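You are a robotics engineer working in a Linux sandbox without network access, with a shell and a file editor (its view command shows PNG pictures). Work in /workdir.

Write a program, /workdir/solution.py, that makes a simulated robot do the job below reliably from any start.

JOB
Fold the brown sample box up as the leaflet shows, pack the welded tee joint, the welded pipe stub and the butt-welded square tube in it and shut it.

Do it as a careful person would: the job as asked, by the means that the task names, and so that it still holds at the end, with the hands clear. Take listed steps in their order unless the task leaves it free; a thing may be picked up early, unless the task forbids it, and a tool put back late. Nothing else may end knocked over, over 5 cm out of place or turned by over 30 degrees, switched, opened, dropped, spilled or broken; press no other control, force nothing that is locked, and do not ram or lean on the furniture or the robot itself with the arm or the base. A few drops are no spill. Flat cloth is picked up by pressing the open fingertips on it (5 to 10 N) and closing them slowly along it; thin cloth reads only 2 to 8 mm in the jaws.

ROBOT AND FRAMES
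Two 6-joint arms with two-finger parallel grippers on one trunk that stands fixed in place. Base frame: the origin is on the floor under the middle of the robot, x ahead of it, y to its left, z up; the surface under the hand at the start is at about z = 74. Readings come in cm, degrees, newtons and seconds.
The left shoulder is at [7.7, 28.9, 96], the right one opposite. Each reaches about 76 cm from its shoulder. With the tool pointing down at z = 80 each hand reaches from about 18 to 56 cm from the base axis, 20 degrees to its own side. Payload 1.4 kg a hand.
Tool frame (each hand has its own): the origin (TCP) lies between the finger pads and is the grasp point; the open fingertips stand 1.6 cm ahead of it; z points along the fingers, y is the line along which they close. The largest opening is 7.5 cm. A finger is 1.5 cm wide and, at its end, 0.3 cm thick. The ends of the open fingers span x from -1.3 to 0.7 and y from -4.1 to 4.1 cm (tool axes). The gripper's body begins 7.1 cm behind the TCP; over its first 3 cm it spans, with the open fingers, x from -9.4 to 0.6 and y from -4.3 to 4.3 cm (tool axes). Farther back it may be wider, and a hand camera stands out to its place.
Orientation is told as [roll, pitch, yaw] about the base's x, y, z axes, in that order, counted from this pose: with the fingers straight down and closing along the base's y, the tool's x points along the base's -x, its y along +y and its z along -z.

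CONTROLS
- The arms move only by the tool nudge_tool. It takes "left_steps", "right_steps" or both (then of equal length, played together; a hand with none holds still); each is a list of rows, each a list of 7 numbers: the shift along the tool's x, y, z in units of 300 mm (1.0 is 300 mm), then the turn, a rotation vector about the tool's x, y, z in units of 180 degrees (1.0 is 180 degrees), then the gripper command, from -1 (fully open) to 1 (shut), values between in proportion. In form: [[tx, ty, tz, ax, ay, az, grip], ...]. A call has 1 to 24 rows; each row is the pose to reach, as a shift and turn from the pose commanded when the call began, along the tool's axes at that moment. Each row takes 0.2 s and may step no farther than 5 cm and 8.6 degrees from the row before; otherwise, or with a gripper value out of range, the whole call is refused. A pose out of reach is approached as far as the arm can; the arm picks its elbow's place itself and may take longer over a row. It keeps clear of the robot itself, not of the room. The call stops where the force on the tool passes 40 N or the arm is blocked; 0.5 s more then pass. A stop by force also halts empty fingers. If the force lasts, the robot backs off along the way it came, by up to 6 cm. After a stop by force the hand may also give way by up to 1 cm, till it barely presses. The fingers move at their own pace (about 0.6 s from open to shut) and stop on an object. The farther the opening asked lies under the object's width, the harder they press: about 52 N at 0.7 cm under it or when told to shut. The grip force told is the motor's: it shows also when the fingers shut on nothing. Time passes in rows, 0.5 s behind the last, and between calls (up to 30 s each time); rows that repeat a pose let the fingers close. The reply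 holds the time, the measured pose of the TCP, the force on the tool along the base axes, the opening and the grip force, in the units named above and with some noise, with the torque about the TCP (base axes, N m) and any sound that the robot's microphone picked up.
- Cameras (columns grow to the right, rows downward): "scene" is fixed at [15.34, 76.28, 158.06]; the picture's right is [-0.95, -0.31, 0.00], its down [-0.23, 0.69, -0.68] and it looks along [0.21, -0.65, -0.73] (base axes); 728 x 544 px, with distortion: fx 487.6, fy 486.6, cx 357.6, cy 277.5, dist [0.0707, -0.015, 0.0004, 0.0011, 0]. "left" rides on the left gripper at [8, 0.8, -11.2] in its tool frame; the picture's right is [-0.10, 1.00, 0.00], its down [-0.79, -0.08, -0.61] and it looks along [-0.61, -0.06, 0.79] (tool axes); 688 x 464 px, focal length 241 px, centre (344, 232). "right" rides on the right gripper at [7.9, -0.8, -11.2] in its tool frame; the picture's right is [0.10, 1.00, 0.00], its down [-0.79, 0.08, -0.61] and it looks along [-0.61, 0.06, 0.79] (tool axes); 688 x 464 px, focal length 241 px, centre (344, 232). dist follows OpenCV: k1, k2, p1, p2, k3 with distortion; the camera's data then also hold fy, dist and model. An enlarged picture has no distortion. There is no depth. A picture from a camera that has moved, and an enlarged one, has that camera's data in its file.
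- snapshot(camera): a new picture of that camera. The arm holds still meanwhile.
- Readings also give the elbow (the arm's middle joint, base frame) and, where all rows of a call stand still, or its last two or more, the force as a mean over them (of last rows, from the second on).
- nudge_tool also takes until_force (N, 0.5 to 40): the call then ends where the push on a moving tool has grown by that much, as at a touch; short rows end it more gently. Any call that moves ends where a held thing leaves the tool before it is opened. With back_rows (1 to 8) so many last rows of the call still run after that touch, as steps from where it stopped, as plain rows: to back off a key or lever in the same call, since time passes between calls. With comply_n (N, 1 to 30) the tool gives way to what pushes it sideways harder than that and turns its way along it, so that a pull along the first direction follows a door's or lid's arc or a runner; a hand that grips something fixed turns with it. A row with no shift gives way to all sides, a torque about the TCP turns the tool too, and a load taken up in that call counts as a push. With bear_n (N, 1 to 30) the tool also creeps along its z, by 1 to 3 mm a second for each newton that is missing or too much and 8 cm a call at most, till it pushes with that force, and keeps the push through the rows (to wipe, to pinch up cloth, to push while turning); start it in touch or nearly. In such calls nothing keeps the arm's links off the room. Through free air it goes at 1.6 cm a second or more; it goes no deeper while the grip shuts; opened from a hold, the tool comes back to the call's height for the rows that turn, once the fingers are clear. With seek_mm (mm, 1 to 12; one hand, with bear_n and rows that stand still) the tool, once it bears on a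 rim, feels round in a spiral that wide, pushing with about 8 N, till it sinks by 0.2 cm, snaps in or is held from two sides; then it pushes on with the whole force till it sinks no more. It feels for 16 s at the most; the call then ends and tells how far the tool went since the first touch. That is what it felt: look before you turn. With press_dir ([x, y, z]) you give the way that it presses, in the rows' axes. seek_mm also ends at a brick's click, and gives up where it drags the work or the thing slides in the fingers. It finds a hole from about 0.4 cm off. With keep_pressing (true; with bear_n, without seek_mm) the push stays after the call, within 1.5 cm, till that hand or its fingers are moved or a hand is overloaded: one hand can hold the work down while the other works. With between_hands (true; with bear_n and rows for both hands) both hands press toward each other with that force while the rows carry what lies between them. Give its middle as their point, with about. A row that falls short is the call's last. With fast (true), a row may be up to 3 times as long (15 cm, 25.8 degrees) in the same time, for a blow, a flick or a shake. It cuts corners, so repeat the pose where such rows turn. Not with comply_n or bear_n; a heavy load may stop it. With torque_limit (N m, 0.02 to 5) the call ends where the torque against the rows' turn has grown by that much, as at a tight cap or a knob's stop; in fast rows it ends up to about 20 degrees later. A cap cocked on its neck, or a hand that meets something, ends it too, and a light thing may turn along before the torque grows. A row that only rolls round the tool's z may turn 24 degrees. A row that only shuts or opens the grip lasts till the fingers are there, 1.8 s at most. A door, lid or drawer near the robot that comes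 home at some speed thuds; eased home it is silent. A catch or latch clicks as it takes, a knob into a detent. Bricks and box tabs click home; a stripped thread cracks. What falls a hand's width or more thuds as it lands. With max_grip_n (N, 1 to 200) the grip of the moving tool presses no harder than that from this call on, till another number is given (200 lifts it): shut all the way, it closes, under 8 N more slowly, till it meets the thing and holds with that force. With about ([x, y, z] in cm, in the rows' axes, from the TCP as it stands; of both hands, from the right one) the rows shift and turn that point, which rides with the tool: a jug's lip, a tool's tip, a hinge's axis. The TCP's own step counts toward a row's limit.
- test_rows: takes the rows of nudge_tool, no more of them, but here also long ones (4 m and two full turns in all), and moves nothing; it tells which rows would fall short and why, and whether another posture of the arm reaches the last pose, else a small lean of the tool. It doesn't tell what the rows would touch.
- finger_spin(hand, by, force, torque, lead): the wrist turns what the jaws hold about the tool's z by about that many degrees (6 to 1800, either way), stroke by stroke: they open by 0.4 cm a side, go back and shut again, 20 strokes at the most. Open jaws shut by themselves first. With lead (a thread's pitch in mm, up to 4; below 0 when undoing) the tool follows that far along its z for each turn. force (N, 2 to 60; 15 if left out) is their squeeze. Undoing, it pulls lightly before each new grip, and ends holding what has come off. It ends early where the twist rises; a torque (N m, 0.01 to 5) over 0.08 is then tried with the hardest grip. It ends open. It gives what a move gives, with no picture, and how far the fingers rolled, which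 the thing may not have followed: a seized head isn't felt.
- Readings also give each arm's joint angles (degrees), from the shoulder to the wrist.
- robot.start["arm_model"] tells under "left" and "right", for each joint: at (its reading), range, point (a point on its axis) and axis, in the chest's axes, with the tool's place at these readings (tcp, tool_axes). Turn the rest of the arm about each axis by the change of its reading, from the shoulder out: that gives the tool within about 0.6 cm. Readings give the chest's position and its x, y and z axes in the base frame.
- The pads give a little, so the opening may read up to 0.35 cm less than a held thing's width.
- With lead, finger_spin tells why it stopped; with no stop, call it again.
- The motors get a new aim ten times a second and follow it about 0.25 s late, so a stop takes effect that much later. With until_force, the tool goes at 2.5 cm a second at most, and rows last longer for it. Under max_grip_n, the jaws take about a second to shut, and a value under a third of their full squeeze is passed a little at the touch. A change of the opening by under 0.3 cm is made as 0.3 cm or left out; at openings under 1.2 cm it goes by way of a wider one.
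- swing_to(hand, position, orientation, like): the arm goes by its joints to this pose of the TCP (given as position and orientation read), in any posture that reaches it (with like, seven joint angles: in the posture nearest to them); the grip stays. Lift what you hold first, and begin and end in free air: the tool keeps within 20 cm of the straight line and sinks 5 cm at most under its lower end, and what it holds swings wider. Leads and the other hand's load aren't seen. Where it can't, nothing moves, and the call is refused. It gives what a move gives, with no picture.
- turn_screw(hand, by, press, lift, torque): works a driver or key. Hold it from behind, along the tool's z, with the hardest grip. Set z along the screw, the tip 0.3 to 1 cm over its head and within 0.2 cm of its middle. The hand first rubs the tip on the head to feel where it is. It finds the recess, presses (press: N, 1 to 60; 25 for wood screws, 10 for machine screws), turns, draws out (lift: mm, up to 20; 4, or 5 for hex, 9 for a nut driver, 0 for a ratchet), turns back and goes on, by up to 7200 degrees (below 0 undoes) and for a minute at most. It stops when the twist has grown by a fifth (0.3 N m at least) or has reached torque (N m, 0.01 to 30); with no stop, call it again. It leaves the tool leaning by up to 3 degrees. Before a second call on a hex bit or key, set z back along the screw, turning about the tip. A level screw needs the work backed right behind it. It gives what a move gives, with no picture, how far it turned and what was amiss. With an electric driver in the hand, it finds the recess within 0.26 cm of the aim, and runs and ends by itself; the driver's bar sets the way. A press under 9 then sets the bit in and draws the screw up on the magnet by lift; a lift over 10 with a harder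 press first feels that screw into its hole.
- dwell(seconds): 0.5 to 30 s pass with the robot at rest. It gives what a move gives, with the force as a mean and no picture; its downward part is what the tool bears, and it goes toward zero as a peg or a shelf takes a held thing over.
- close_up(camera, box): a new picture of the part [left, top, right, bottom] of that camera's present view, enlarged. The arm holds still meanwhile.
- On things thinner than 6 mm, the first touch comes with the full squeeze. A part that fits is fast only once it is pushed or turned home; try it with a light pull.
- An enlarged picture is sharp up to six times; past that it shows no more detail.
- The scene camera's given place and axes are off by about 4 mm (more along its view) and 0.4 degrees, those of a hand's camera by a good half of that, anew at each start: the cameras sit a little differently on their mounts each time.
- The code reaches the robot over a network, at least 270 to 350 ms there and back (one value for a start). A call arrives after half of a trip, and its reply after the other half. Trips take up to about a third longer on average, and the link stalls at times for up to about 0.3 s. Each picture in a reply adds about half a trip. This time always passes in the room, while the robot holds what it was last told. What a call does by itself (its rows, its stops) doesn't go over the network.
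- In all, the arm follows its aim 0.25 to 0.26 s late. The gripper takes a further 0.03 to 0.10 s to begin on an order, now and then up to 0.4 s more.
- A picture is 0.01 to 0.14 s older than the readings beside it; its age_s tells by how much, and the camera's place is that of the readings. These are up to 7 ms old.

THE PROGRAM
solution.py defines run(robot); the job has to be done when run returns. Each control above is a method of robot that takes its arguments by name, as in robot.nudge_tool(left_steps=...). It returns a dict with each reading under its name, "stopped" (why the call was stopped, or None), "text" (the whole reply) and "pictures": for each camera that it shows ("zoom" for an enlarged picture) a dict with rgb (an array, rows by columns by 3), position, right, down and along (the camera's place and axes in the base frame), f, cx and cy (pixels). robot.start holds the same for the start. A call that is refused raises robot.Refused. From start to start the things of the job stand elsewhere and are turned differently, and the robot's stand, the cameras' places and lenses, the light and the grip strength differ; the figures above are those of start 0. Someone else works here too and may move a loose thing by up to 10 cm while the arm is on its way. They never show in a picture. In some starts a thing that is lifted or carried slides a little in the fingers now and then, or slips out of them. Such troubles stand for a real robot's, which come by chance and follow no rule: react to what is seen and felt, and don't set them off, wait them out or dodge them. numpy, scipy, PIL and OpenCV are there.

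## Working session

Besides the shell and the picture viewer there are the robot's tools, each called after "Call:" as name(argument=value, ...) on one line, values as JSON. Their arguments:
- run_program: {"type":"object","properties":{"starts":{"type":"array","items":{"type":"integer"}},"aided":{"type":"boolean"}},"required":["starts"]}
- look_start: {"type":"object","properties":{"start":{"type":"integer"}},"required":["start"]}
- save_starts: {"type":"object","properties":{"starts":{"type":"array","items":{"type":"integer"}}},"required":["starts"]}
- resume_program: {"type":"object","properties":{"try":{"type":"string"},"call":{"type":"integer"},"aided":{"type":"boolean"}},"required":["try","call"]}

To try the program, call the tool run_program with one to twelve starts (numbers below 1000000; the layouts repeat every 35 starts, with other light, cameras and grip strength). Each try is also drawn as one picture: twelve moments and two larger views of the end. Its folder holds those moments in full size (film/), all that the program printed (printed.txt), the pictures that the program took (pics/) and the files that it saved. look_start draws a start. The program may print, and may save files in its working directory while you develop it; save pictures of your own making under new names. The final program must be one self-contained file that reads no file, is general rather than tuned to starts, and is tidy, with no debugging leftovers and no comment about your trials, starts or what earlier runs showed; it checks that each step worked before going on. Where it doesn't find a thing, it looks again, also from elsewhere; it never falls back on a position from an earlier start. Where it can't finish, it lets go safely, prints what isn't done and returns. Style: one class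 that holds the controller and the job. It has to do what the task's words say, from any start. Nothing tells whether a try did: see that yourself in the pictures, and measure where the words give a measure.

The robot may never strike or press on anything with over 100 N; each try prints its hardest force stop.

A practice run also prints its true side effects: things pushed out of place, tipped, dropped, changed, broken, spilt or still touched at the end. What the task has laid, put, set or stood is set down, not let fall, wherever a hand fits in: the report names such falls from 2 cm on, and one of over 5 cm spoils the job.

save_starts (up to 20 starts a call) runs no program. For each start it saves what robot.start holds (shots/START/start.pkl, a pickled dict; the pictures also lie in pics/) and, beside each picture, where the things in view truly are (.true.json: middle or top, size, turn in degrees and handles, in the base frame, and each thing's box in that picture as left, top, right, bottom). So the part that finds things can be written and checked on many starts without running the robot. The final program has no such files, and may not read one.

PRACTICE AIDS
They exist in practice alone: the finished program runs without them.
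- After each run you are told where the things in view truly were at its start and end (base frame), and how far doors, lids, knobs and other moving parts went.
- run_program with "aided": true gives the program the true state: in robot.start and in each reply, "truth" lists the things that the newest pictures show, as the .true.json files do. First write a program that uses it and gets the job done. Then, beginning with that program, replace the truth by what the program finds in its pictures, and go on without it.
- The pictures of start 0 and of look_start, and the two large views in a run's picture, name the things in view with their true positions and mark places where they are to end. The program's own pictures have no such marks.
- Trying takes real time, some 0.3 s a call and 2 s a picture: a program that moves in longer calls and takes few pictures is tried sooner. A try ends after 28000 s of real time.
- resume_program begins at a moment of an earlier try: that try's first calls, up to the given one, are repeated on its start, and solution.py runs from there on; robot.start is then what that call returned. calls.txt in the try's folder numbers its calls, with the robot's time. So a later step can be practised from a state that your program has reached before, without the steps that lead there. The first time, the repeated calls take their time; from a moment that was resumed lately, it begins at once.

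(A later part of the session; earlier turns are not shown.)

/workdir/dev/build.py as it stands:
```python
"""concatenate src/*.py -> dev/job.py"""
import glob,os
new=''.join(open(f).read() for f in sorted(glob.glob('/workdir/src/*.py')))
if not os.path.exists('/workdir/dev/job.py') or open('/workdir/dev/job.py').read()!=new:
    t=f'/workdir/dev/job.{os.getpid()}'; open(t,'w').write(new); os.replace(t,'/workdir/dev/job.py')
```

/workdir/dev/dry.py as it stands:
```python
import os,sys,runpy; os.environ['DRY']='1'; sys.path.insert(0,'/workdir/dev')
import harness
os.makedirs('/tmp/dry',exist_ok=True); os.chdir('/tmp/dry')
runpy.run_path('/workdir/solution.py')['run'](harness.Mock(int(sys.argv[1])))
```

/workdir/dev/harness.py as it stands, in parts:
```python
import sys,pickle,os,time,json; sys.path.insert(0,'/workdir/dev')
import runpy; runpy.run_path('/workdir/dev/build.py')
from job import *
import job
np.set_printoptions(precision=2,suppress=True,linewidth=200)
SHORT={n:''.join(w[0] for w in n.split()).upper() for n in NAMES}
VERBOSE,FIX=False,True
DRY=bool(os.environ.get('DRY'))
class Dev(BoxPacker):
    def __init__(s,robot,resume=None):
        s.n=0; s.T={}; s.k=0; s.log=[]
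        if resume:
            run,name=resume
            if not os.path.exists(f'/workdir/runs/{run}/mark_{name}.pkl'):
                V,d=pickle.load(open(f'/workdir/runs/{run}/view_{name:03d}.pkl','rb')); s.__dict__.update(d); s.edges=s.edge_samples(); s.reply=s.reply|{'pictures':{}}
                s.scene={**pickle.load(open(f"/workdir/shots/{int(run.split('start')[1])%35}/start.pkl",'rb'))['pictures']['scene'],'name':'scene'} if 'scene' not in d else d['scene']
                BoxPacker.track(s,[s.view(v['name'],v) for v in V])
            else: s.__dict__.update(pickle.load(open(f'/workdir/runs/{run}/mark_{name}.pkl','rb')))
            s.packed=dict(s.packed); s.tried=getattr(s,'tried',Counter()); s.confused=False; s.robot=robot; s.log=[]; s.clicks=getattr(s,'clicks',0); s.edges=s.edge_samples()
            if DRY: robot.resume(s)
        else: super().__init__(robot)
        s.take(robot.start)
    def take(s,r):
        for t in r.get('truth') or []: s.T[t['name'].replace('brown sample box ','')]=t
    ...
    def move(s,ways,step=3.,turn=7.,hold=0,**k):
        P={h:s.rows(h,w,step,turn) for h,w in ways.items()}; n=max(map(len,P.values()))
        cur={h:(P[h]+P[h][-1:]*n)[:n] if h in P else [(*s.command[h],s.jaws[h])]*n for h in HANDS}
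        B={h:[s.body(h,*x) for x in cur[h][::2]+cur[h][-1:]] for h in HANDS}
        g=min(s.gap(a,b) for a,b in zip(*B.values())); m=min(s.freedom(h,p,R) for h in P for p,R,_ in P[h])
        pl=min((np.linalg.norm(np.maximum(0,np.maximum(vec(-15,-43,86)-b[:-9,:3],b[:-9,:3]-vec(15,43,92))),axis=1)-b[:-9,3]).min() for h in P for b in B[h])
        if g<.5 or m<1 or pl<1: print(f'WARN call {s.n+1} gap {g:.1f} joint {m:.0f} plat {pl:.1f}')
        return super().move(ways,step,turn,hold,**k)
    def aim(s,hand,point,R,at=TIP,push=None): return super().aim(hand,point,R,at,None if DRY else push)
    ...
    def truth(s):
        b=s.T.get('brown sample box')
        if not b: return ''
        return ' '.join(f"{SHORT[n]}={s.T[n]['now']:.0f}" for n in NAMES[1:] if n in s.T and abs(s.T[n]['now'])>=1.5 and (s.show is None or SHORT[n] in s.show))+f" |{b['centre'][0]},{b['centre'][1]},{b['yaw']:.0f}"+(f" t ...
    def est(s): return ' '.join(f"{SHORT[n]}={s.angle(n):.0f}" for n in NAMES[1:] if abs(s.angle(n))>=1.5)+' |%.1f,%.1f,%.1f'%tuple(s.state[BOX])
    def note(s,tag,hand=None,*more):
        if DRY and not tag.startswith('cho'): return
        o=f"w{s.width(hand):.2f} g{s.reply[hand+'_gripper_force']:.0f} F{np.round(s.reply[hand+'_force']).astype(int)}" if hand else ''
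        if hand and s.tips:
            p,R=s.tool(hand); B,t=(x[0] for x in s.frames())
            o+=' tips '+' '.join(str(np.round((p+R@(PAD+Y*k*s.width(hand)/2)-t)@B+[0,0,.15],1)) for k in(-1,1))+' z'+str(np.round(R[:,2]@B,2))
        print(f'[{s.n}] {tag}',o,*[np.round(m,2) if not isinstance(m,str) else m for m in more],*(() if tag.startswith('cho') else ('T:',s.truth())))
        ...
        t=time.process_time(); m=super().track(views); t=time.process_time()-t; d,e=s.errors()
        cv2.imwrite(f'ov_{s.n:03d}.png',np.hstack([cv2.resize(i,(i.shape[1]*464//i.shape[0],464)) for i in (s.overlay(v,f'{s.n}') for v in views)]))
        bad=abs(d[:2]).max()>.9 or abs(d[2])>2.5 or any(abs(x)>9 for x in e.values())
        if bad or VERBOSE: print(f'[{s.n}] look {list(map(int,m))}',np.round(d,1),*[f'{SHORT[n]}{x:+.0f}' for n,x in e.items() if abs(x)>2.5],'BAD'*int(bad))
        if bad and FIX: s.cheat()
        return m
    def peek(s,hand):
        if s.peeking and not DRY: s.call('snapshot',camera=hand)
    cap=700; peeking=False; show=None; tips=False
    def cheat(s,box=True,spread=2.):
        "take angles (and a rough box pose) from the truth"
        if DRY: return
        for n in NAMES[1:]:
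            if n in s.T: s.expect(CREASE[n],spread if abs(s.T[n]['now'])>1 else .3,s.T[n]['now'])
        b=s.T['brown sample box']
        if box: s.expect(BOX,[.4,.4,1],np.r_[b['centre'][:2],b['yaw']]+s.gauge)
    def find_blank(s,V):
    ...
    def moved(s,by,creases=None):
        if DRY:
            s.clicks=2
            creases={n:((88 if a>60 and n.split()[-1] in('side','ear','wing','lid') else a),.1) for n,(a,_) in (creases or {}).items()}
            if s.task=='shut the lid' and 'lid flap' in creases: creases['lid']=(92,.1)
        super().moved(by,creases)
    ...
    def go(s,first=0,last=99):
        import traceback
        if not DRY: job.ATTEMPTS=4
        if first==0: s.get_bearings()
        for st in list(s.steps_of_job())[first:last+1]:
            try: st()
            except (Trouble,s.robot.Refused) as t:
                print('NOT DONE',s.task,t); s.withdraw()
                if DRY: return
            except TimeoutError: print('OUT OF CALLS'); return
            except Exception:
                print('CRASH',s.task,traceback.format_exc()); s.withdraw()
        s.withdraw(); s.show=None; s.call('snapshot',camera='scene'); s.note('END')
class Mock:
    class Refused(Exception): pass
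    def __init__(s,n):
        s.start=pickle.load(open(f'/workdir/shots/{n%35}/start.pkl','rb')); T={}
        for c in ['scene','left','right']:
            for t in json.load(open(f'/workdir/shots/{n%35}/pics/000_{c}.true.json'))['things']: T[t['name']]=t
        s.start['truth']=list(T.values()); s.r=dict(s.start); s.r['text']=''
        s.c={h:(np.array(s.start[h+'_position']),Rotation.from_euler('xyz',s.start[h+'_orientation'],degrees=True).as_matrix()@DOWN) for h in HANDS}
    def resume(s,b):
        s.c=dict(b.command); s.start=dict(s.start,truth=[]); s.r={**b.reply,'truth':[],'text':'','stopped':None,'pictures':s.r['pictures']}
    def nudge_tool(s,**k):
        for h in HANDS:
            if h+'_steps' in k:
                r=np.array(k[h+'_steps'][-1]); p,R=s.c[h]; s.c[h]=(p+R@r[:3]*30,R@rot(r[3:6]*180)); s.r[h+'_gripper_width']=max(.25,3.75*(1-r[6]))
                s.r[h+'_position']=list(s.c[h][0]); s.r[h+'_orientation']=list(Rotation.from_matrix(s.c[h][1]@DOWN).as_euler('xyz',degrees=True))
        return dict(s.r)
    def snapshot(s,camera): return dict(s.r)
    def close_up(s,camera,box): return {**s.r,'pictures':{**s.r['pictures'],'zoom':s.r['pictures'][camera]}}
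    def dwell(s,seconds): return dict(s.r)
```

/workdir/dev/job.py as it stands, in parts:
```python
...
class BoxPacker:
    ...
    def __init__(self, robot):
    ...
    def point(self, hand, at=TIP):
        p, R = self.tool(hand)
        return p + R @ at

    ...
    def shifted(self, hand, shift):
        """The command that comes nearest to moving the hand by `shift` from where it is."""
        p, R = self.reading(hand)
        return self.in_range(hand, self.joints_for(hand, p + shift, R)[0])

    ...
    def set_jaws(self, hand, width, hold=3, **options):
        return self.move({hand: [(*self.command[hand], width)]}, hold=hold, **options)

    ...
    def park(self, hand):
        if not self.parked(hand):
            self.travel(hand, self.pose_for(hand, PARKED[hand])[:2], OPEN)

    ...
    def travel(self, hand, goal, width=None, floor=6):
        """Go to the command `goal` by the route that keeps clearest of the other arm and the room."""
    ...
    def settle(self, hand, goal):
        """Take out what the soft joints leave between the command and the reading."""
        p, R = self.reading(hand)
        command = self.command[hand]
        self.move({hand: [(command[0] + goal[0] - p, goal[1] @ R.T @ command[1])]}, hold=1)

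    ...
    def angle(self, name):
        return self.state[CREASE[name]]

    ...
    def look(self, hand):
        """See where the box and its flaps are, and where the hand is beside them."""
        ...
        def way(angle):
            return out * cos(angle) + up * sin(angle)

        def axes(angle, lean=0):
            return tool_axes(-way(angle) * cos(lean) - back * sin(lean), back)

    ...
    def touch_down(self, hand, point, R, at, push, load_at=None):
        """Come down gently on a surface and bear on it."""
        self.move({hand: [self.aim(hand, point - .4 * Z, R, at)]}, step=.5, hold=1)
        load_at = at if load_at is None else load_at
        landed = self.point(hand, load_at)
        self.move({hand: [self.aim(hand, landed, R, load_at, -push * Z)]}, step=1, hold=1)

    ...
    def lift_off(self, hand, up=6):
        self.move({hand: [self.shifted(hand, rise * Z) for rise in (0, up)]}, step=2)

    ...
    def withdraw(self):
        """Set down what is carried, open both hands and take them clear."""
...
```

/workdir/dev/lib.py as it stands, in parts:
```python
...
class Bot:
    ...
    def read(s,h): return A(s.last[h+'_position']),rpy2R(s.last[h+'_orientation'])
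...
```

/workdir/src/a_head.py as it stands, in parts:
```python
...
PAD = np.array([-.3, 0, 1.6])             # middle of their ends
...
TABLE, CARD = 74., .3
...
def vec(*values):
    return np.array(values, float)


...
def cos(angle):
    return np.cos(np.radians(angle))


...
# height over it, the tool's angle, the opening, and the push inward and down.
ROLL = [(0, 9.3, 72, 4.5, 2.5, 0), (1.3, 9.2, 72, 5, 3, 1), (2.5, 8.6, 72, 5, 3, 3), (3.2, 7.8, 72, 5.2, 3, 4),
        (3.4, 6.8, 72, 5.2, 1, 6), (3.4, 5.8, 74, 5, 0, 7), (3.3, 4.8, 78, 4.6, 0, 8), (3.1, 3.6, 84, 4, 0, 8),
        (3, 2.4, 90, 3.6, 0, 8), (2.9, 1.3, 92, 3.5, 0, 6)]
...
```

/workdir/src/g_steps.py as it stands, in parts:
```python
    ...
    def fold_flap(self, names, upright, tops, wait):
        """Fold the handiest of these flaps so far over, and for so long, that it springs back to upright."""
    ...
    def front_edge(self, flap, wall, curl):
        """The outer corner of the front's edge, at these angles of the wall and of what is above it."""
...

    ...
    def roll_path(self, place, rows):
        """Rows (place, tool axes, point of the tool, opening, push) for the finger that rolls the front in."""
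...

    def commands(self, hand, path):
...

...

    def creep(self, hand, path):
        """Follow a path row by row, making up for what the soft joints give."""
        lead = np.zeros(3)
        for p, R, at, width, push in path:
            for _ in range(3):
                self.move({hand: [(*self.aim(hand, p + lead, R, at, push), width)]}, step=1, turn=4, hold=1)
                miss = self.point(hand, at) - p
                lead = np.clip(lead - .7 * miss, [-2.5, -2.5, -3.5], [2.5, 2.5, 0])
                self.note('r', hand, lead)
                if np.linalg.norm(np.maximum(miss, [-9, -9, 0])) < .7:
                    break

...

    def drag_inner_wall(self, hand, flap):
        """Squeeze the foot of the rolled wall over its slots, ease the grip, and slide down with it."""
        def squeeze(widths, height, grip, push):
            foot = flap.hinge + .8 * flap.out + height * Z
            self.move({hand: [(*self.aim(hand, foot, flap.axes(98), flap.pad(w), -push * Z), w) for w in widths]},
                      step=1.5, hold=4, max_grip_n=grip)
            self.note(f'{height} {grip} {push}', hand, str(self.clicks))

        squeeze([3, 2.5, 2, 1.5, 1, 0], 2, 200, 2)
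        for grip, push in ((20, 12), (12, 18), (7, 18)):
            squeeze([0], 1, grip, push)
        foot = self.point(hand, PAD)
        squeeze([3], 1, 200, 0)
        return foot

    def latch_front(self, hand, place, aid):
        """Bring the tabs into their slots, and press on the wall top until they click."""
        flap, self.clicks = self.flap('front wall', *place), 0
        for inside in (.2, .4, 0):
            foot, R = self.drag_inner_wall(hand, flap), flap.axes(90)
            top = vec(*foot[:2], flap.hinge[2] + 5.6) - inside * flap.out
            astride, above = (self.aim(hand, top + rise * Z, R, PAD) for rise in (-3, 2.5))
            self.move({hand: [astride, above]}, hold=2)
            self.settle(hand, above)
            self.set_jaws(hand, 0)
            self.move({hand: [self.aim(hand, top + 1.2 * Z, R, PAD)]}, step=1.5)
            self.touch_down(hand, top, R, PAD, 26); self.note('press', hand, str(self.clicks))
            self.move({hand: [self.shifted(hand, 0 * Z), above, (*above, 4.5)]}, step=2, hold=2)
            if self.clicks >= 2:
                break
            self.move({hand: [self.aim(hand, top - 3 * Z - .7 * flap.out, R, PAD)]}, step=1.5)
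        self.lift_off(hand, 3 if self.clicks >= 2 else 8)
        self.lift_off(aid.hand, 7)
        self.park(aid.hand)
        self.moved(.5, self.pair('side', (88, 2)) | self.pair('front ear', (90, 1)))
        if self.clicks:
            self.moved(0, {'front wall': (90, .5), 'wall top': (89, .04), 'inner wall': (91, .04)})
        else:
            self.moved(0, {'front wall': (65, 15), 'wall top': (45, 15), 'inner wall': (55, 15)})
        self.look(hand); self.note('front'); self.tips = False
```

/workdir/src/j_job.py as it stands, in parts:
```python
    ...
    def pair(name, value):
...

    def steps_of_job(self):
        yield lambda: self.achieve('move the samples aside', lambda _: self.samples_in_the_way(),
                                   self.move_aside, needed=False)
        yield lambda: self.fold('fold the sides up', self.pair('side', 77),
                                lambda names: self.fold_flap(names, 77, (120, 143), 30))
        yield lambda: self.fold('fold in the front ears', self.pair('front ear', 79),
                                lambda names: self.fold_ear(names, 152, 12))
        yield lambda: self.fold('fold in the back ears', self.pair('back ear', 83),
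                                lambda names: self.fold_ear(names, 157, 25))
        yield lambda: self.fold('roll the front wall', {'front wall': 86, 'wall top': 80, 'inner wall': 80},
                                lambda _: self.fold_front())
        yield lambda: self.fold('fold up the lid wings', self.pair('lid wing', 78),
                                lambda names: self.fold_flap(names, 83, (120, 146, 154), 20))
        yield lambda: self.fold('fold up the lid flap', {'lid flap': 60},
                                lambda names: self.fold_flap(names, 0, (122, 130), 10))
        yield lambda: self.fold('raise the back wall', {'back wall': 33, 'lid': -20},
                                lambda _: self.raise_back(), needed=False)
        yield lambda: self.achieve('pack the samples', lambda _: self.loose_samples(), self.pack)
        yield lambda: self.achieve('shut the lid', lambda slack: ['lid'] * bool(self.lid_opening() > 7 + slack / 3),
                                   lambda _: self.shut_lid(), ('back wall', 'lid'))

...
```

```bash
cd /workdir && cp -r src src_old16 && python3 - <<'E'
import re
p='src/a_head.py'; s=open(p).read()
a=s.index('ROLL = ['); b=s.index('\n\n',a)
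s=s[:a]+'''ROLL = [(0, 9.3, 72, 4.5, 2, 0), (1.3, 9.2, 72, 5, 2.5, 1), (2.4, 8.6, 72, 5, 2, 3), (2.9, 7.8, 72, 5.2, 1.5, 4),
        (2.9, 6.8, 72, 5.2, -.5, 6), (2.8, 5.8, 74, 5, -1, 7), (2.8, 4.8, 78, 4.6, -1, 8), (2.9, 3.6, 84, 4, 0, 8),
        (3, 2.4, 90, 3.6, 0, 8), (2.9, 1.3, 92, 3.5, 0, 6)]'''+s[b:]
open(p,'w').write(s)
p='src/g_steps.py'; s=open(p).read()
a=s.index('    def creep(self'); b=s.index('    def drag_inner_wall')
s=s[:a]+'''    def creep(self, hand, path, out):
        """Follow a path row by row, making up for what the soft joints give.

        A finger that is held up draws back along `out`: the wall then no longer jams the ears."""
        lead, back = np.zeros(3), 0
        for p, R, at, width, push in path:
            for _ in range(3):
                self.move({hand: [(*self.aim(hand, p + lead + back * out, R, at, push), width)]},
                          step=1, turn=4, hold=1)
                miss = self.point(hand, at) - p
                lead = np.clip(lead - .7 * miss, [-2, -2, -2.5], [2, 2, 0])
                lead -= min(0, lead @ out) * out
                back = np.clip(miss[2] - .5, 0, .8) * (4 < p[2] - TABLE < 7.5)
                self.note('r', hand, lead, back)
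                if np.linalg.norm(np.maximum(miss, [-9, -9, 0])) < .7:
                    break

    def roll_front(self, hand, place):
        flap, wall, curl = self.flap('front wall', *place), self.angle('front wall'), self.curl()
        lap = np.interp(wall + curl, [80, 110], [1.7, 2.2])
        tip = self.front_edge(flap, wall, curl) - lap * flap.way(max(wall + curl, 86)) - flap.hinge
        inside, height = -tip @ flap.out, tip[2]
        rows = [(inside - 2.2, height, 72, 3, 0, 0), (inside - .4, height, 72, 3, 0, 0)]
        rows += [(-2.5, 8.9, 72, 4, 1, 0)] * bool(curl < 30)
        rows += [row for row in ROLL if row[1] < 5.6 + 4.3 * cos(curl + 5)]
        if wall > 80 and curl > 100:
            rows = [(3, 8, 90, 4.5, 0, 0), (3, 3.6, 90, 4.5, 0, 2), (2.9, 1.3, 92, 3.5, 0, 2)]
        path = self.roll_path(place, rows)
        self.travel(hand, self.commands(hand, path)[0][:2], rows[0][3])
        self.tips = True
        self.creep(hand, path[1:], flap.out)

'''+s[b:]
a=s.index('    def latch_front(self')
s=s[:a]+'''    def press_wall_top(self, hand, top, R):
        """From above the rolled wall, press it home with the shut fingers."""
        above = self.aim(hand, top + 2.5 * Z, R, PAD)
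        self.settle(hand, above)
        self.set_jaws(hand, 0)
        self.move({hand: [self.aim(hand, top + 1.2 * Z, R, PAD)]}, step=1.5)
        self.touch_down(hand, top, R, PAD, 26); self.note('press', hand, str(self.clicks))
        self.move({hand: [self.shifted(hand, 0 * Z), above, (*above, 4.5)]}, step=2, hold=2)

    def latch_front(self, hand, place, aid):
        """Bring the tabs into their slots, and press on the wall top until they click."""
        flap, self.clicks = self.flap('front wall', *place), 0
        for inside in (.2, .4, 0):
            foot, R = self.drag_inner_wall(hand, flap), flap.axes(90)
            top = vec(*foot[:2], flap.hinge[2] + 5.6) - inside * flap.out
            self.move({hand: [self.aim(hand, top + rise * Z, R, PAD) for rise in (-3, 2.5)]}, hold=2)
            if not self.clicks:
                self.moved(.3, self.pair('side', (88, 2)) | self.pair('front ear', (90, 2)))
                self.moved(0, {'front wall': (78, 15), 'wall top': (60, 15), 'inner wall': (85, 25)})
                self.look(hand); self.note('unlatched', None, self.est())
                if self.angle('front wall') < 82:
                    break
            self.press_wall_top(hand, top, R)
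            if self.clicks or not inside:
                break
            self.move({hand: [self.aim(hand, top - 3 * Z - .7 * flap.out, R, PAD)]}, step=1.5)
        self.lift_off(hand, 3)
        self.lift_off(aid.hand, 7)
        self.park(aid.hand)
        if self.clicks:
            self.moved(0, self.pair('side', (89, 2)) | self.pair('front ear', (90, 1)))
            self.moved(0, {'front wall': (90, .5), 'wall top': (89, .04), 'inner wall': (91, .04)})
        self.moved(.5)
        self.look(hand); self.note('front'); self.tips = False
'''
open(p,'w').write(s)
p='src/j_job.py'; s=open(p).read()
s=s.replace("self.fold_flap(names, 77, (120, 143), 30)","self.fold_flap(names, 82, (120, 143, 147), 30)")
open(p,'w').write(s)
E
grep -n "def moved" -A16 src/*.py | cut -d- -f3-; grep -n "def expect" -A10 src/*.py | cut -d- -f3-; cat dev/strip.py | head -40
cat > solution.py <<'E'
import sys; sys.path.insert(0,'/workdir/dev')
from harness import *
import harness; harness.FIX=False
def run(robot):
    b=Dev(robot,('101_start47',238)); b.show=('FW','WT','IW','LS','RS','LFE','RFE')
    b.roll_front('right',(-5,-1))
    b.latch_front('right',(-5,-1),SimpleNamespace(hand='left'))
    print(b.est())
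E
python3 dev/build.py
```

```text
src/c_see.py:75:    def moved(self, by, creases=None):
        """The box may have slid so far, and these creases stand at about (angle, spread)."""
        self.covariance[BOX, BOX] += np.square([by, by, 3 * by])
        for name, (angle, spread) in (creases or {}).items():
            self.expect(CREASE[name], spread, angle)

    def crossings(self, frames, eye, points):
        """For each panel, how far along eye -> point (1 at the point) the ray meets it."""
        found = np.full((len(NAMES), len(points)), np.inf)
        for i, (R, t) in enumerate(zip(*frames)):
            start, along = (eye - t) @ R, (points - eye) @ R
            s = -start[2] / np.where(abs(along[:, 2]) < 1e-9, 1e-9, along[:, 2])
            met = (s > 0) & self.within(i, start[:2] + along[:, :2] * s[:, None])
            found[i, met] = s[met]
        return found

    # ------------------------------------------------------------------ cameras
src/c_see.py:67:    def expect(self, index, spread, value=None):
        """Forget what was known of some states, after the hands have moved them."""
        index = np.atleast_1d(index)
        self.covariance[index, :] = self.covariance[:, index] = 0
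        self.covariance[index, index] = np.square(spread)
        if value is not None:
            self.state[index] = value

    def moved(self, by, creases=None):
        """The box may have slid so far, and these creases stand at about (angle, spread)."""
        self.covariance[BOX, BOX] += np.square([by, by, 3 * by])
"""src/*.py -> final.py (no notes, marks, tags)"""
import glob,re,ast,sys
s=''.join(open(f).read() for f in sorted(glob.glob('/workdir/src/*.py')))
def end_of(s,i,stops):
    d=0
    while True:
        c=s[i]
        if c in '\'"': i=s.index(c,i+1)
        elif d==0 and c in stops: return i
        elif c in '([{': d+=1
        elif c in ')]}': d-=1
        i+=1
while m:=re.search(r'self\.(note|mark)\(',s):
    s=s[:m.start()]+'@@'+s[end_of(s,m.end(),')')+1:]
s=re.sub(r'self\.tips = \w+','@@',s)
s=s.replace('; @@','')
s=re.sub(r'^ *@@\n','',s,flags=re.M)
while m:=re.search(r',\s*tag=',s):
    s=s[:m.start()]+s[end_of(s,m.end(),',)'):]
s=re.sub(r'\n\n\n+(    [^ ])',r'\n\n\1',s).rstrip()+'\n\n\ndef run(robot):\n    BoxPacker(robot).run()\n'
assert '@@' not in s and ';' not in re.sub(r'""".*?"""|#[^\n]*','',s,flags=re.S)
tree=ast.parse(s)
# unused names
names=[n.id for n in ast.walk(tree) if isinstance(n,ast.Name) and isinstance(n.ctx,ast.Load)]+[n.attr for n in ast.walk(tree) if isinstance(n,ast.Attribute) and isinstance(n.ctx,ast.Load)]
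for n in ast.walk(tree):
    if isinstance(n,ast.FunctionDef):
        if n.name not in names and n.name not in('run','__init__'): print('unused def',n.name)
        loads={x.id for x in ast.walk(n) if isinstance(x,ast.Name) and isinstance(x.ctx,ast.Load)}
        for x in ast.walk(n):
            if isinstance(x,ast.Name) and isinstance(x.ctx,ast.Store) and x.id not in loads and x.id!='_': print('unused var',n.name,x.id)
            if isinstance(x,ast.arg) and x.arg not in loads and x.arg not in('self','_'): print('unused arg',n.name,x.arg)
for n in tree.body:
    if isinstance(n,ast.Assign):
        for x in ast.walk(n.targets[0]):
            if isinstance(x,ast.Name) and x.id not in names: print('unused const',x.id)
    if isinstance(n,(ast.Import,ast.ImportFrom)):
        for a in n.names:
            if (a.asname or a.name) not in names: print('unused import',a.name)
for n in ast.walk(tree):
    if isinstance(n,ast.Attribute) and isinstance(n.ctx,ast.Store) and n.attr not in names: print('unused attr',n.attr)
```

Call:
resume_program(try="101_start47", call=238, aided=true)

```text
start 47: the program ran to its end; ended at 656 s after 31 calls; force stops 0; side effects: none; picture: runs/105_start47/film.png
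truly, at the start (base frame, cm): brown sample box middle [40.8, 12.8, 74.1], turned -10.0 degrees; welded tee joint middle [42.1, -14.3, 75.3], turned 132.0 degrees; brown sample box inside top [40.8, 12.9, 74.3], turned -10.0 degrees; welded pipe stub middle [45.4, -24.5, 75.3], turned -77.0 degrees; butt-welded square tube middle [60.8, -10.2, 75.2], turned 28.0 degrees; brown sample box left front ear middle [26.2, 4.0, 74.1], turned to -0.0 degrees (shut 90.0, open 0.0); brown sample box left side middle [28.2, 15.1, 74.1], turned to 0.0 degrees (shut 90.0, open 0.0); brown sample box front wall middle [38.7, 1.6, 74.1], turned to -0.0 degrees (shut 90.0, open 0.0); brown sample box wall top middle [38.2, -1.3, 74.1], turned to -0.0 degrees (shut 90.0, open 0.0); brown sample box inner wall middle [37.7, -4.2, 74.1], turned to -0.0 degrees (shut 90.0, open 0.0); brown sample box left back ear middle [30.2, 26.1, 74.1], turned to 0.0 degrees (shut 90.0, open 0.0); brown sample box back wall middle [42.8, 23.9, 74.1], turned to -0.0 degrees (shut 90.0, open 0.0); brown sample box right front ear middle [51.4, -0.6, 74.1], turned to -0.0 degrees (shut 90.0, open 0.0); brown sample box right side middle [53.4, 10.5, 74.1], turned to 0.0 degrees (shut 90.0, open 0.0); brown sample box right back ear middle [55.4, 21.6, 74.1], turned to 0.0 degrees (shut 90.0, open 0.0); brown sample box left lid wing middle [33.2, 37.0, 74.1], turned to 0.0 degrees (shut 90.0, open 0.0)
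truly, at the end (base frame, cm): brown sample box middle [40.8, 15.5, 74.1], turned -16.0 degrees; welded tee joint middle [36.3, -30.5, 75.3], turned 180.0 degrees; brown sample box inside top [40.9, 15.7, 74.3], turned -16.0 degrees; welded pipe stub middle [45.4, -24.5, 75.3], turned -77.0 degrees; butt-welded square tube middle [35.4, -18.8, 75.2], turned 0.0 degrees; brown sample box wall top middle [38.5, 7.5, 79.5], turned to 86.0 degrees (shut 90.0, open 0.0); brown sample box left front ear middle [31.5, 9.5, 76.9], turned to 89.6 degrees (shut 90.0, open 0.0); brown sample box inner wall middle [38.6, 7.8, 76.9], turned to 93.2 degrees (shut 90.0, open 0.0); brown sample box front wall middle [38.4, 7.2, 76.8], turned to 89.5 degrees (shut 90.0, open 0.0); brown sample box left side middle [31.0, 18.3, 76.8], turned to 89.0 degrees (shut 90.0, open 0.0); brown sample box right front ear middle [45.5, 5.5, 76.8], turned to 89.6 degrees (shut 90.0, open 0.0); brown sample box left back ear middle [36.1, 25.4, 76.9], turned to 92.7 degrees (shut 90.0, open 0.0); brown sample box right side middle [50.6, 12.7, 76.8], turned to 89.6 degrees (shut 90.0, open 0.0); brown sample box right back ear middle [50.0, 21.5, 76.8], turned to 90.8 degrees (shut 90.0, open 0.0); brown sample box back wall middle [43.9, 26.4, 74.2], turned to 0.1 degrees (shut 90.0, open 0.0); brown sample box lid middle [46.9, 36.8, 74.2], turned to -0.1 degrees (shut 90.0, open 0.0)
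truly, parts that move: brown sample box left front ear turns from 90 (shut) to 0 (open) degrees: -0 at the start, -0 to 101.9 on the way, 89.6 at the end; brown sample box left side turns from 90 (shut) to 0 (open) degrees: 0 at the start, 0 to 90 on the way, 89 at the end; brown sample box front wall turns from 90 (shut) to 0 (open) degrees: -0 at the start, -0 to 91.8 on the way, 89.5 at the end; brown sample box wall top turns from 90 (shut) to 0 (open) degrees: -0 at the start, -0 to 97 on the way, 86 at the end; brown sample box inner wall turns from 90 (shut) to 0 (open) degrees: -0 at the start, -0 to 109.5 on the way, 93.2 at the end; brown sample box left back ear turns from 90 (shut) to 0 (open) degrees: 0 at the start, 0 to 92.8 on the way, 92.7 at the end; brown sample box back wall turns from 90 (shut) to 0 (open) degrees: -0 at the start, -0 to 1.6 on the way, 0.1 at the end; brown sample box right front ear turns from 90 (shut) to 0 (open) degrees: -0 at the start, -0 to 105.7 on the way, 89.6 at the end
 -11.2   7.3] z[-0.    0.32 -0.95] [ 0.06 -0.22 -0.45] 0.0 T: FW=92 WT=22 IW=15 LS=82 LFE=102 RS=84 RFE=106 |40.8,15.4,-15
[245] r w5.13 g1 F[-1 -3  5] tips [-5.  -5.7  8.2] [ -5.  -10.5   6.5] z[-0.    0.32 -0.95] [ 0.05 -0.29 -0.61] 0.0 T: FW=92 WT=36 IW=16 LS=82 LFE=102 RS=84 RFE=106 |40.8,15.4,-15
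[246] r w5.15 g2 F[0 0 6] tips [-4.8 -5.5  7. ] [ -4.8 -10.4   5.3] z[ 0.    0.33 -0.94] [-0.11 -0.44 -0.63] 0.0 T: FW=91 WT=54 IW=16 LS=82 LFE=98 RS=84 RFE=97 |40.8,15.4,-15
[247] r w5.15 g2 F[1 2 7] tips [-4.9 -5.4  6.2] [ -4.8 -10.3   4.5] z[ 0.    0.31 -0.95] [-0.27 -0.68 -0.76] 0.0 T: FW=90 WT=65 IW=18 LS=85 LFE=98 RS=85 RFE=98 |40.8,15.4,-15
[248] r w4.62 g2 F[0 1 8] tips [-5.  -6.   4.9] [ -4.9 -10.4   3.8] z[ 0.    0.24 -0.97] [-0.26 -0.6  -0.7 ] 0.0 T: FW=84 WT=90 IW=21 LS=90 LFE=90 RS=90 RFE=89 |40.8,15.4,-15
[249] r w4.07 g2 F[1 1 4] tips [-5.2 -6.   2.4] [ -5.1 -10.    1.9] z[-0.01  0.12 -0.99] [-0.11 -0.45  0.  ] 0.0 T: FW=88 WT=97 IW=50 LS=90 LFE=90 RS=90 RFE=90 |40.8,15.4,-15
[250] r w3.78 g1 F[-3 -5  3] tips [-5.4 -5.6  1.4] [-5.3 -9.4  1.3] z[-0.02  0.02 -1.  ] [ 0.15 -0.46  0.  ] 0.0 T: FW=89 WT=97 IW=54 LS=90 LFE=90 RS=90 RFE=90 |40.8,15.4,-15
[251] r w3.50 g2 F[-3 -5  3] tips [-5.3 -5.7  1. ] [-5.3 -9.2  1.1] z[-0.02 -0.02 -1.  ] [ 0.35 -0.58  0.  ] 0.0 T: FW=89 WT=97 IW=56 LS=90 LFE=90 RS=90 RFE=90 |40.8,15.4,-15
[252] 2 200 2 w0.90 g58 F[-1 -2  0] tips [-5.2 -8.   1.3] [-5.2 -8.8  1.4] z[-0.02 -0.1  -1.  ] 0 T: FW=90 WT=71 IW=110 LS=90 LFE=90 RS=90 RFE=90 |40.8,15.5,-16 tilt 1 z74.4
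[253] 1 20 12 w1.03 g18 F[-1 -1 11] tips [-5.4 -8.   0.7] [-5.4 -9.   0.8] z[-0.02 -0.1  -0.99] 0 T: FW=90 WT=74 IW=106 LS=90 LFE=90 RS=90 RFE=90 |40.8,15.5,-16
NOTE 254 heard: click, click
[254] 1 12 18 w1.03 g12 F[-1  0 16] tips [-5.5 -8.   0.6] [-5.5 -9.   0.7] z[-0.02 -0.1  -0.99] 2 T: FW=90 WT=81 IW=100 LS=90 LFE=90 RS=90 RFE=90 |40.8,15.5,-16
[255] 1 7 18 w1.06 g7 F[-2 -2 16] tips [-5.5 -8.   0.6] [-5.5 -9.   0.7] z[-0.02 -0.1  -0.99] 2 T: FW=90 WT=81 IW=99 LS=90 LFE=90 RS=90 RFE=90 |40.8,15.5,-16
[256] 1 200 0 w2.95 g0 F[1 1 0] tips [-5.1 -6.6  0.8] [-5.1 -9.5  1.2] z[-0.   -0.14 -0.99] 2 T: FW=90 WT=82 IW=97 LS=89 LFE=90 RS=90 RFE=90 |40.8,15.5,-16
[262] press w0.00 g44 F[ 0  0 20] tips [-5.7 -8.4  5.6] [-5.7 -8.4  5.6] z[-0.01 -0.01 -1.  ] 2 T: FW=90 WT=86 IW=94 LS=89 LFE=90 RS=90 RFE=90 |40.8,15.5,-16
[269] front  T: FW=90 WT=86 IW=93 LS=89 LFE=90 RS=90 RFE=90 |40.8,15.5,-16
FW=90 WT=89 IW=91 LS=90 LFE=90 LBE=93 RS=89 RFE=90 RBE=94 |41.2,16.1,-15.1
```

```bash
cd /workdir && cat > dev/debug_build.py <<'E'
"""self-contained logging build -> solution.py"""
import runpy; runpy.run_path('/workdir/dev/build.py')
job=open('/workdir/dev/job.py').read(); h=open('/workdir/dev/harness.py').read()
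body=h[h.index('np.set_printoptions'):h.index('class Mock')]
a=body.index('        if resume:'); b=body.index('        s.take(robot.start)')
body=body[:a]+'        super().__init__(robot)\n'+body[b:]
body=body.replace("DRY=bool(os.environ.get('DRY'))","DRY=False").replace('VERBOSE,FIX=False,True','VERBOSE,FIX=False,False').replace("        if not DRY: job.ATTEMPTS=4\n","")
body=body.replace("print('NOT DONE',s.task,t); s.withdraw()\n                if DRY: return","print('NOT DONE',s.task,t); break")
open('/workdir/solution.py','w').write(job+'\n\nimport pickle,time\n'+body+'\ndef run(robot):\n    Dev(robot).go()\n')
E
python3 - <<'E'
p='/workdir/dev/harness.py'; s=open(p).read()
s=s.replace("""        if not b: return ''
        return ' '.join(f"{SHORT[n]}={s.T""","""        if not b:
            e=s.est(); last=getattr(s,'last_est',''); s.last_est=e
            return '' if e==last else '~'+e
        return ' '.join(f"{SHORT[n]}={s.T""")
s=s.replace("cap=700;","cap=760;")
open(p,'w').write(s)
E
cat dev/build.py; cat dev/whole.py; python3 dev/debug_build.py && python3 -c "import ast;ast.parse(open('solution.py').read())" && tail -30 solution.py | cut -c1-150; (time python3 dev/dry.py 2) 2>&1 | tail -30 | cut -c1-150; python3 dev/strip.py; nproc
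```

```text
"""concatenate src/*.py -> dev/job.py"""
import glob,os
new=''.join(open(f).read() for f in sorted(glob.glob('/workdir/src/*.py')))
if not os.path.exists('/workdir/dev/job.py') or open('/workdir/dev/job.py').read()!=new:
    t=f'/workdir/dev/job.{os.getpid()}'; open(t,'w').write(new); os.replace(t,'/workdir/dev/job.py')
import sys; sys.path.insert(0,'/workdir/dev')
from harness import *
import harness; harness.FIX=False
def run(robot):
    Dev(robot).go()
        if DRY:
            s.clicks=2
            creases={n:((88 if a>60 and n.split()[-1] in('side','ear','wing','lid') else a),.1) for n,(a,_) in (creases or {}).items()}
            if s.task=='shut the lid' and 'lid flap' in creases: creases['lid']=(92,.1)
        super().moved(by,creases)
    def find_samples(s,view):
        if not DRY: return super().find_samples(view)
        if not hasattr(s,'world'): s.world={k:SimpleNamespace(kind=k,centre=np.array(t['centre'][:2]),yaw=t['yaw'],match=.9) for k in SAMPLES for n,t 
        return [{j:SimpleNamespace(**{**p.__dict__,'kind':j,'match':.9*(j==k)}) for j in SAMPLES} for k,p in s.world.items()]
    def put_down(s,hand,kind,p,R):
        if DRY: s.world[kind]=SimpleNamespace(kind=kind,centre=p[:2],yaw=atan2(R[1,0],R[0,0]),match=.9)
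        super().put_down(hand,kind,p,R)
        s.note('placed',None,kind,'seen' if kind in s.parts or kind in s.packed else 'NOT SEEN',*[str(t['centre'])+str(t['tilt']) for n,t in s.T.items
    def map_bench(s,V):
        if DRY: V=s.V0
        super().map_bench(V)
    def go(s,first=0,last=99):
        import traceback
        if first==0: s.get_bearings()
        for st in list(s.steps_of_job())[first:last+1]:
            try: st()
            except (Trouble,s.robot.Refused) as t:
                print('NOT DONE',s.task,t); break
            except TimeoutError: print('OUT OF CALLS'); return
            except Exception:
                print('CRASH',s.task,traceback.format_exc()); s.withdraw()
        s.withdraw(); s.show=None; s.call('snapshot',camera='scene'); s.note('END')

def run(robot):
    Dev(robot).go()
[376] rolled w4.80 g0 F[-1  1  0] T:  |37.4,23.5,-20
[379] broken  T:  |37.4,23.5,-20
[384] closed w5.20 g0 F[-1  1  0] T:  |37.4,23.5,-20
[385] rolled w4.80 g0 F[-1  1  0] T:  |37.4,23.5,-20
[388] broken  T:  |37.4,23.5,-20
[393] closed w5.20 g0 F[-1  1  0] T:  |37.4,23.5,-20
[394] rolled w4.80 g0 F[-1  1  0] T:  |37.4,23.5,-20
[397] broken  T:  |37.4,23.5,-20
fold the sides up: the right side does not lift
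[403] choose  7.17 [ 37.51  23.28 -20.35]
[403] chose  left ('right side', 0, -1, 143) None 7.17
[412] closed w5.20 g0 F[-1  1  0] T:  |37.4,23.5,-20
[413] rolled w4.80 g0 F[-1  1  0] T:  |37.4,23.5,-20
[416] broken  T:  |37.4,23.5,-20
[421] closed w5.20 g0 F[-1  1  0] T:  |37.4,23.5,-20
[422] rolled w4.80 g0 F[-1  1  0] T:  |37.4,23.5,-20
[425] broken  T:  |37.4,23.5,-20
[430] closed w5.20 g0 F[-1  1  0] T:  |37.4,23.5,-20
[431] rolled w4.80 g0 F[-1  1  0] T:  |37.4,23.5,-20
[434] broken  T:  |37.4,23.5,-20
[439] closed w5.20 g0 F[-1  1  0] T:  |37.4,23.5,-20
[440] rolled w4.80 g0 F[-1  1  0] T:  |37.4,23.5,-20
[443] broken  T:  |37.4,23.5,-20
fold the sides up: the right side does not lift
NOT DONE fold the sides up no attempt worked
[448] END  T:  |37.4,23.5,-20

real	0m36.814s
user	0m38.776s
sys	0m0.604s
lines 1986 over 120: []
2
```

```bash
cd /workdir && python3 dev/dry.py 2 2>&1 | head -50 | cut -c1-150; cat dev/dry.py; cat dev/dryall.py; cat src/f_plan.py
```

```text
WARN call 26 gap 12.2 joint 31 plat 0.9
WARN call 28 gap 9.5 joint 40 plat 0.9
WARN call 30 gap 9.5 joint 31 plat -0.5
[31] stock  T:  |37.4,23.5,-20
move the samples aside: the pipe stub is not seen
WARN call 32 gap 17.4 joint 31 plat -0.5
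WARN call 33 gap 16.3 joint 24 plat -0.5
WARN call 56 gap 12.3 joint 31 plat 0.9
WARN call 58 gap 9.6 joint 40 plat 0.9
WARN call 60 gap 9.6 joint 31 plat -0.5
[61] stock  T:  |37.4,23.5,-20
move the samples aside: the pipe stub is not seen
WARN call 62 gap 17.4 joint 31 plat -0.5
WARN call 63 gap 16.4 joint 24 plat -0.5
WARN call 86 gap 12.3 joint 31 plat 0.9
WARN call 88 gap 9.6 joint 40 plat 0.9
WARN call 90 gap 9.6 joint 31 plat -0.5
[91] stock  T:  |37.4,23.5,-20
move the samples aside: the pipe stub is not seen
WARN call 92 gap 17.4 joint 31 plat -0.5
WARN call 93 gap 16.4 joint 24 plat -0.5
WARN call 116 gap 12.3 joint 31 plat 0.9
WARN call 118 gap 9.6 joint 40 plat 0.9
WARN call 120 gap 9.6 joint 31 plat -0.5
[121] stock  T:  |37.4,23.5,-20
move the samples aside: the pipe stub is not seen
WARN call 122 gap 17.5 joint 31 plat -0.5
WARN call 123 gap 16.4 joint 24 plat -0.5
[126] choose  8.67 [ 37.51  23.26 -20.32]
[126] chose  left ('right side', 0, -1, 143) None 8.67
[135] closed w5.20 g0 F[-1  1  0] T:  |37.4,23.5,-20
[136] rolled w4.80 g0 F[-1  1  0] T:  |37.4,23.5,-20
[139] broken  T:  |37.4,23.5,-20
[144] closed w5.20 g0 F[-1  1  0] T:  |37.4,23.5,-20
[145] rolled w4.80 g0 F[-1  1  0] T:  |37.4,23.5,-20
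[148] broken  T:  |37.4,23.5,-20
[153] closed w5.20 g0 F[-1  1  0] T:  |37.4,23.5,-20
[154] rolled w4.80 g0 F[-1  1  0] T:  |37.4,23.5,-20
[157] broken  T:  |37.4,23.5,-20
[162] closed w5.20 g0 F[-1  1  0] T:  |37.4,23.5,-20
[163] rolled w4.80 g0 F[-1  1  0] T:  |37.4,23.5,-20
[166] broken  T:  |37.4,23.5,-20
fold the sides up: the right side does not lift
[172] choose  8.67 [ 37.5   23.27 -20.33]
[172] chose  left ('right side', 0, 1, 143) None 8.67
[181] closed w5.20 g0 F[-1  1  0] T:  |37.4,23.5,-20
[182] rolled w4.80 g0 F[-1  1  0] T:  |37.4,23.5,-20
[185] broken  T:  |37.4,23.5,-20
[190] closed w5.20 g0 F[-1  1  0] T:  |37.4,23.5,-20
[191] rolled w4.80 g0 F[-1  1  0] T:  |37.4,23.5,-20
import os,sys,runpy; os.environ['DRY']='1'; sys.path.insert(0,'/workdir/dev')
import harness
os.makedirs('/tmp/dry',exist_ok=True); os.chdir('/tmp/dry')
runpy.run_path('/workdir/solution.py')['run'](harness.Mock(int(sys.argv[1])))
"""dry run of the whole job on several layouts: compact report"""
import os,sys,io,contextlib,re,traceback; os.environ['DRY']='1'; os.environ['OMP_NUM_THREADS']='1'; os.environ['OPENBLAS_NUM_THREADS']='1'; sys.path.insert(0,'/workdir/dev')
import harness
from multiprocessing import Pool
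os.makedirs('/tmp/dry',exist_ok=True); os.chdir('/tmp/dry')
def one(n):
    o=io.StringIO()
    with contextlib.redirect_stdout(o):
        try: b=harness.Dev(harness.Mock(n)); b.go()
        except Exception: print('CRASH',traceback.format_exc()[-300:].replace('\n',' '))
    t=o.getvalue(); open(f'{n}.txt','w').write(t); L=t.split('\n')
    sc=[float(l.split()[-1]) for l in L if '] chose' in l]
    warn=[l[10:] for l in L if l.startswith('WARN')]
    other=sorted({l[:70] for l in L if l and not l.startswith(('[','MARK','WARN'))})
    return f"{n}: calls {b.n} slides {t.count('] choose')-t.count('] chose')} low {[round(s,1) for s in sc if s<3]} warns {len(warn)} {warn[:2]} {other}"
if __name__=='__main__':
    for r in Pool(2).imap(one,list(map(int,sys.argv[1:])) or range(35)): print(r,flush=True)
    # ------------------------------------------------------------------ choosing how and where

    def displaced(self, places, points, axes=None):
        """Points (and tool axes) that ride with the box, if it stood at each of `places`."""
        x, y, yaw = self.state[BOX]
        turns = Rotation.from_euler('z', places[:, 2:] - yaw, degrees=True).as_matrix()
        points = (points - vec(x, y, 0)) @ np.swapaxes(turns, 1, 2) + places[:, None] * [1, 1, 0]
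        return points if axes is None else (points, turns[:, None] @ axes)

    def free_places(self):
        """Places (x, y, yaw) to which the box can be slid without meeting anything."""
        here = self.state[BOX]
        places = np.stack(np.meshgrid(np.arange(30, 51, 1.5), np.arange(-2, 29, 3),
                                      np.arange(-28, 36, 7)), -1).reshape(-1, 3)
        places[:, 2] = here[2] + wrap(places[:, 2] - here[2], 180)
        rim = self.rim()

        def room(places):
            points = self.displaced(places, rim)
            return np.array([self.clearance(points).min(1), points[..., 0].mean(1) - self.bench_edge - 4])

        needed = np.minimum(room(here[None]) - .2, 1.5)
        free = [(room(here + (places - here) * t) >= needed).all(0) for t in (.25, .5, .75, 1)]
        return places[np.all(free, 0)]

    def cost(self, option):
        """What speaks against a way of doing a step; one that had to be repeated counts as worse."""
        return option.cost + 1.5 * self.tried[getattr(option, 'key', None)]

    def rate(self, option, places):
        """Score of a way of doing a step, for each place of the box."""
        points, axes = (np.array(part) for part in zip(*option.poses))
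        ease = self.ease(option.hand, *self.displaced(places, points, axes), getattr(option, 'parts', None)).min(1)
        return np.interp(ease, [-200, 8, 16], [-200, 8, 9]) - self.cost(option)

    def bodies(self, option, place):
        """The arm's balls at the poses of each stage in which the two hands work side by side."""
        def body(point, axes):
            point, axes = self.displaced(place[None], point[None], axes[None])
            command = self.aim(option.hand, point[0, 0], axes[0, 0], PAD)
            return self.body(option.hand, *command, getattr(option, 'width', 3))

        return [np.vstack([body(*pose) for pose in stage]) for stage in option.stages]

    def best(self, places, costs, role, helper=None):
        """The best (score, place, way, way of the other hand); the two arms have to keep apart."""
        ways, aids = list(role()), list(helper()) if helper else []
        scores = np.array([self.rate(way, places) for way in ways])
        aid_scores = np.array([self.rate(aid, places) for aid in aids] or [np.full(len(places), 9)])
        bounds = np.minimum(scores, aid_scores.max(0)) - costs
        order = np.dstack(np.unravel_index(np.argsort(-bounds, axis=None), bounds.shape))[0]
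        i, k = order[0]
        best = (bounds[i, k] - 100 * bool(aids), places[k], ways[i],
                aids[aid_scores[:, k].argmax()] if aids else None)
        for i, k in order[:120 if aids else 0]:
            if bounds[i, k] <= best[0] or scores[i, k] < 0:
                break
            working = self.bodies(ways[i], places[k])
            for j in np.argsort(-aid_scores[:, k]):
                score = min(scores[i, k], aid_scores[j, k])
                if score - costs[k] <= best[0] or score < 0:
                    break
                gap = min(map(self.gap, working, self.bodies(aids[j], places[k])))
                score = min(score, 2.5 * gap) - costs[k]
                if score > best[0]:
                    best = (score, places[k], ways[i], aids[j])
        return best

    def choose(self, role, helper=None):
        """The best of the ways that `role` and `helper` list; the box is slid to where they go well."""
        for _ in range(3):
            here = self.state[BOX]
            places = np.vstack([here, self.free_places()])
            effort = np.linalg.norm((places - here) * [1, 1, .3], axis=1)
            score, place, *_ = self.best(places, 3 * (effort > 0) + .15 * effort, role, helper)
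            self.note('choose', None, score, place)
            if np.array_equal(place, here):
                break
            self.slide_box(place)
        score, _, way, aid = self.best(self.state[BOX][None], [0], role, helper)
        self.note('chose', None, way.hand, str(way.tag), str(aid and aid.tag), score)
        if score + self.cost(way) < -1:
            raise Trouble('the box cannot be brought within reach')
        self.tried.update([way.key] if hasattr(way, 'key') else [])
        for hand in HANDS if helper else [OTHER[way.hand]]:
            self.park(hand)
        return (way, aid) if helper else way

    def ways_to_hold(self, hand, v, leans):
        """Ways to bear on the base at v, with the fingers pointing so many degrees towards the lid."""
        base = self.frames()[0][0]
        for camera, aside, lean in product((-1, 1), (-20, -10, 0, 10, 20), leans):
            R = tool_axes(base @ vec(tan(aside), tan(lean), -1), camera * base @ X)
            u = 2 * camera + aside / 10
            poses = [(self.on('base', u, v, height), R) for height in (0, 8)]
            yield SimpleNamespace(hand=hand, spot=(u, v, CARD / 2), R=R, poses=poses, stages=[poses[:1]],
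                                  cost=abs(aside) / 20, tag=(camera, aside, lean))

    def ways_to_slide(self):
        """Pinches on a raised side; as long as both lie flat, fingertips pressed on the base."""
        sides = [(name, su) for name, su in (('left side', -1), ('right side', 1)) if self.angle(name) > 45]
        grips = [(self.grip(name, (su * 13.3, v), (su, 0), camera, lean), {name: 88}, abs(lean) / 20 + abs(v) / 10)
                 for (name, su), v, camera, lean in product(sides, (-3, 0, 3), (-1, 1), (-20, 0, 20))]
        grips = grips or [((0, vec(u, v, CARD / 2), tool_axes(-Z, rot(Z, spin) @ X)), {}, abs(u) / 10)
                          for u, v, spin in product((-5, 0, 5), (0, 5), range(0, 360, 45))]
        for hand, (grip, angles, cost) in product(HANDS, grips):
            point, R = self.gripped(grip, self.bent(angles))
            yield SimpleNamespace(hand=hand, grip=grip, angles=angles, cost=cost,
                                  poses=[(point, R), (point + 6 * Z, R)])

    def slide_box(self, goal):
        """Slide the box to the place `goal`, or as far towards it as one grip goes."""
        here, ways = self.state[BOX], list(self.ways_to_slide())
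        for share in (1, .6, .3):
            places = here + np.linspace(0, share, 12)[:, None] * (goal - here)
            way = max(ways, key=lambda way: self.rate(way, places).min())
            if self.rate(way, places).min() > 1:
                break
        hand = way.hand
        self.park(OTHER[hand])
        if way.angles:
            self.pinch(hand, way.grip, way.angles)
        else:
            self.hold_down(hand, way.grip[1], way.poses[0][1], 6, OPEN)
        states = np.tile(self.bent(way.angles), (len(places), 1))
        states[:, BOX] = np.linspace(self.state[BOX], places[-1], len(places))
        poses = [self.gripped(way.grip, state) for state in states]
        run = poses[-1][0] - poses[0][0]
        force = 0 * Z if way.angles else 2.5 * run / max(2, np.linalg.norm(run)) - 6 * Z
        path = [(*pose, PAD, self.jaws[hand], force) for pose in poses]
        self.move({hand: self.commands(hand, path[:-1])}, turn=6)
        self.creep(hand, path[-1:])
        self.let_go(hand, 4.5 if way.angles else OPEN, 6)
        self.state[BOX] = places[-1]
        self.moved(1.2)
        self.look(hand)
        self.note('slid')
```

```bash
cd /workdir && python3 - <<'E'
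p='src/g_steps.py'; s=open(p).read()
s=s.replace("def creep(self, hand, path, out):","def creep(self, hand, path, out=0 * Z):").replace("[-2, -2, -2.5], [2, 2, 0])","-2.5, [2.5, 2.5, 0])")
s=s.replace("A finger that is held up draws back along `out`: the wall then no longer jams the ears.","A finger that is held up on the front draws back along `out`, so that the wall does not jam the ears.")
open(p,'w').write(s)
E
grep -n "creep(" src/*.py; time python3 dev/dryall.py 2 8 16 21; python3 dev/debug_build.py; python3 dev/strip.py
```

```text
src/f_plan.py:132:        self.creep(hand, path[-1:])
src/g_steps.py:159:    def creep(self, hand, path, out=0 * Z):
src/g_steps.py:189:        self.creep(hand, path[1:], flap.out)
2: calls 466 slides 3 low [] warns 0 [] []
8: calls 547 slides 7 low [] warns 0 [] []
16: calls 478 slides 4 low [] warns 0 [] []
21: calls 473 slides 3 low [] warns 0 [] []
lines 1986 over 120: []
real	0m43.138s
user	1m20.506s
sys	0m3.445s
```

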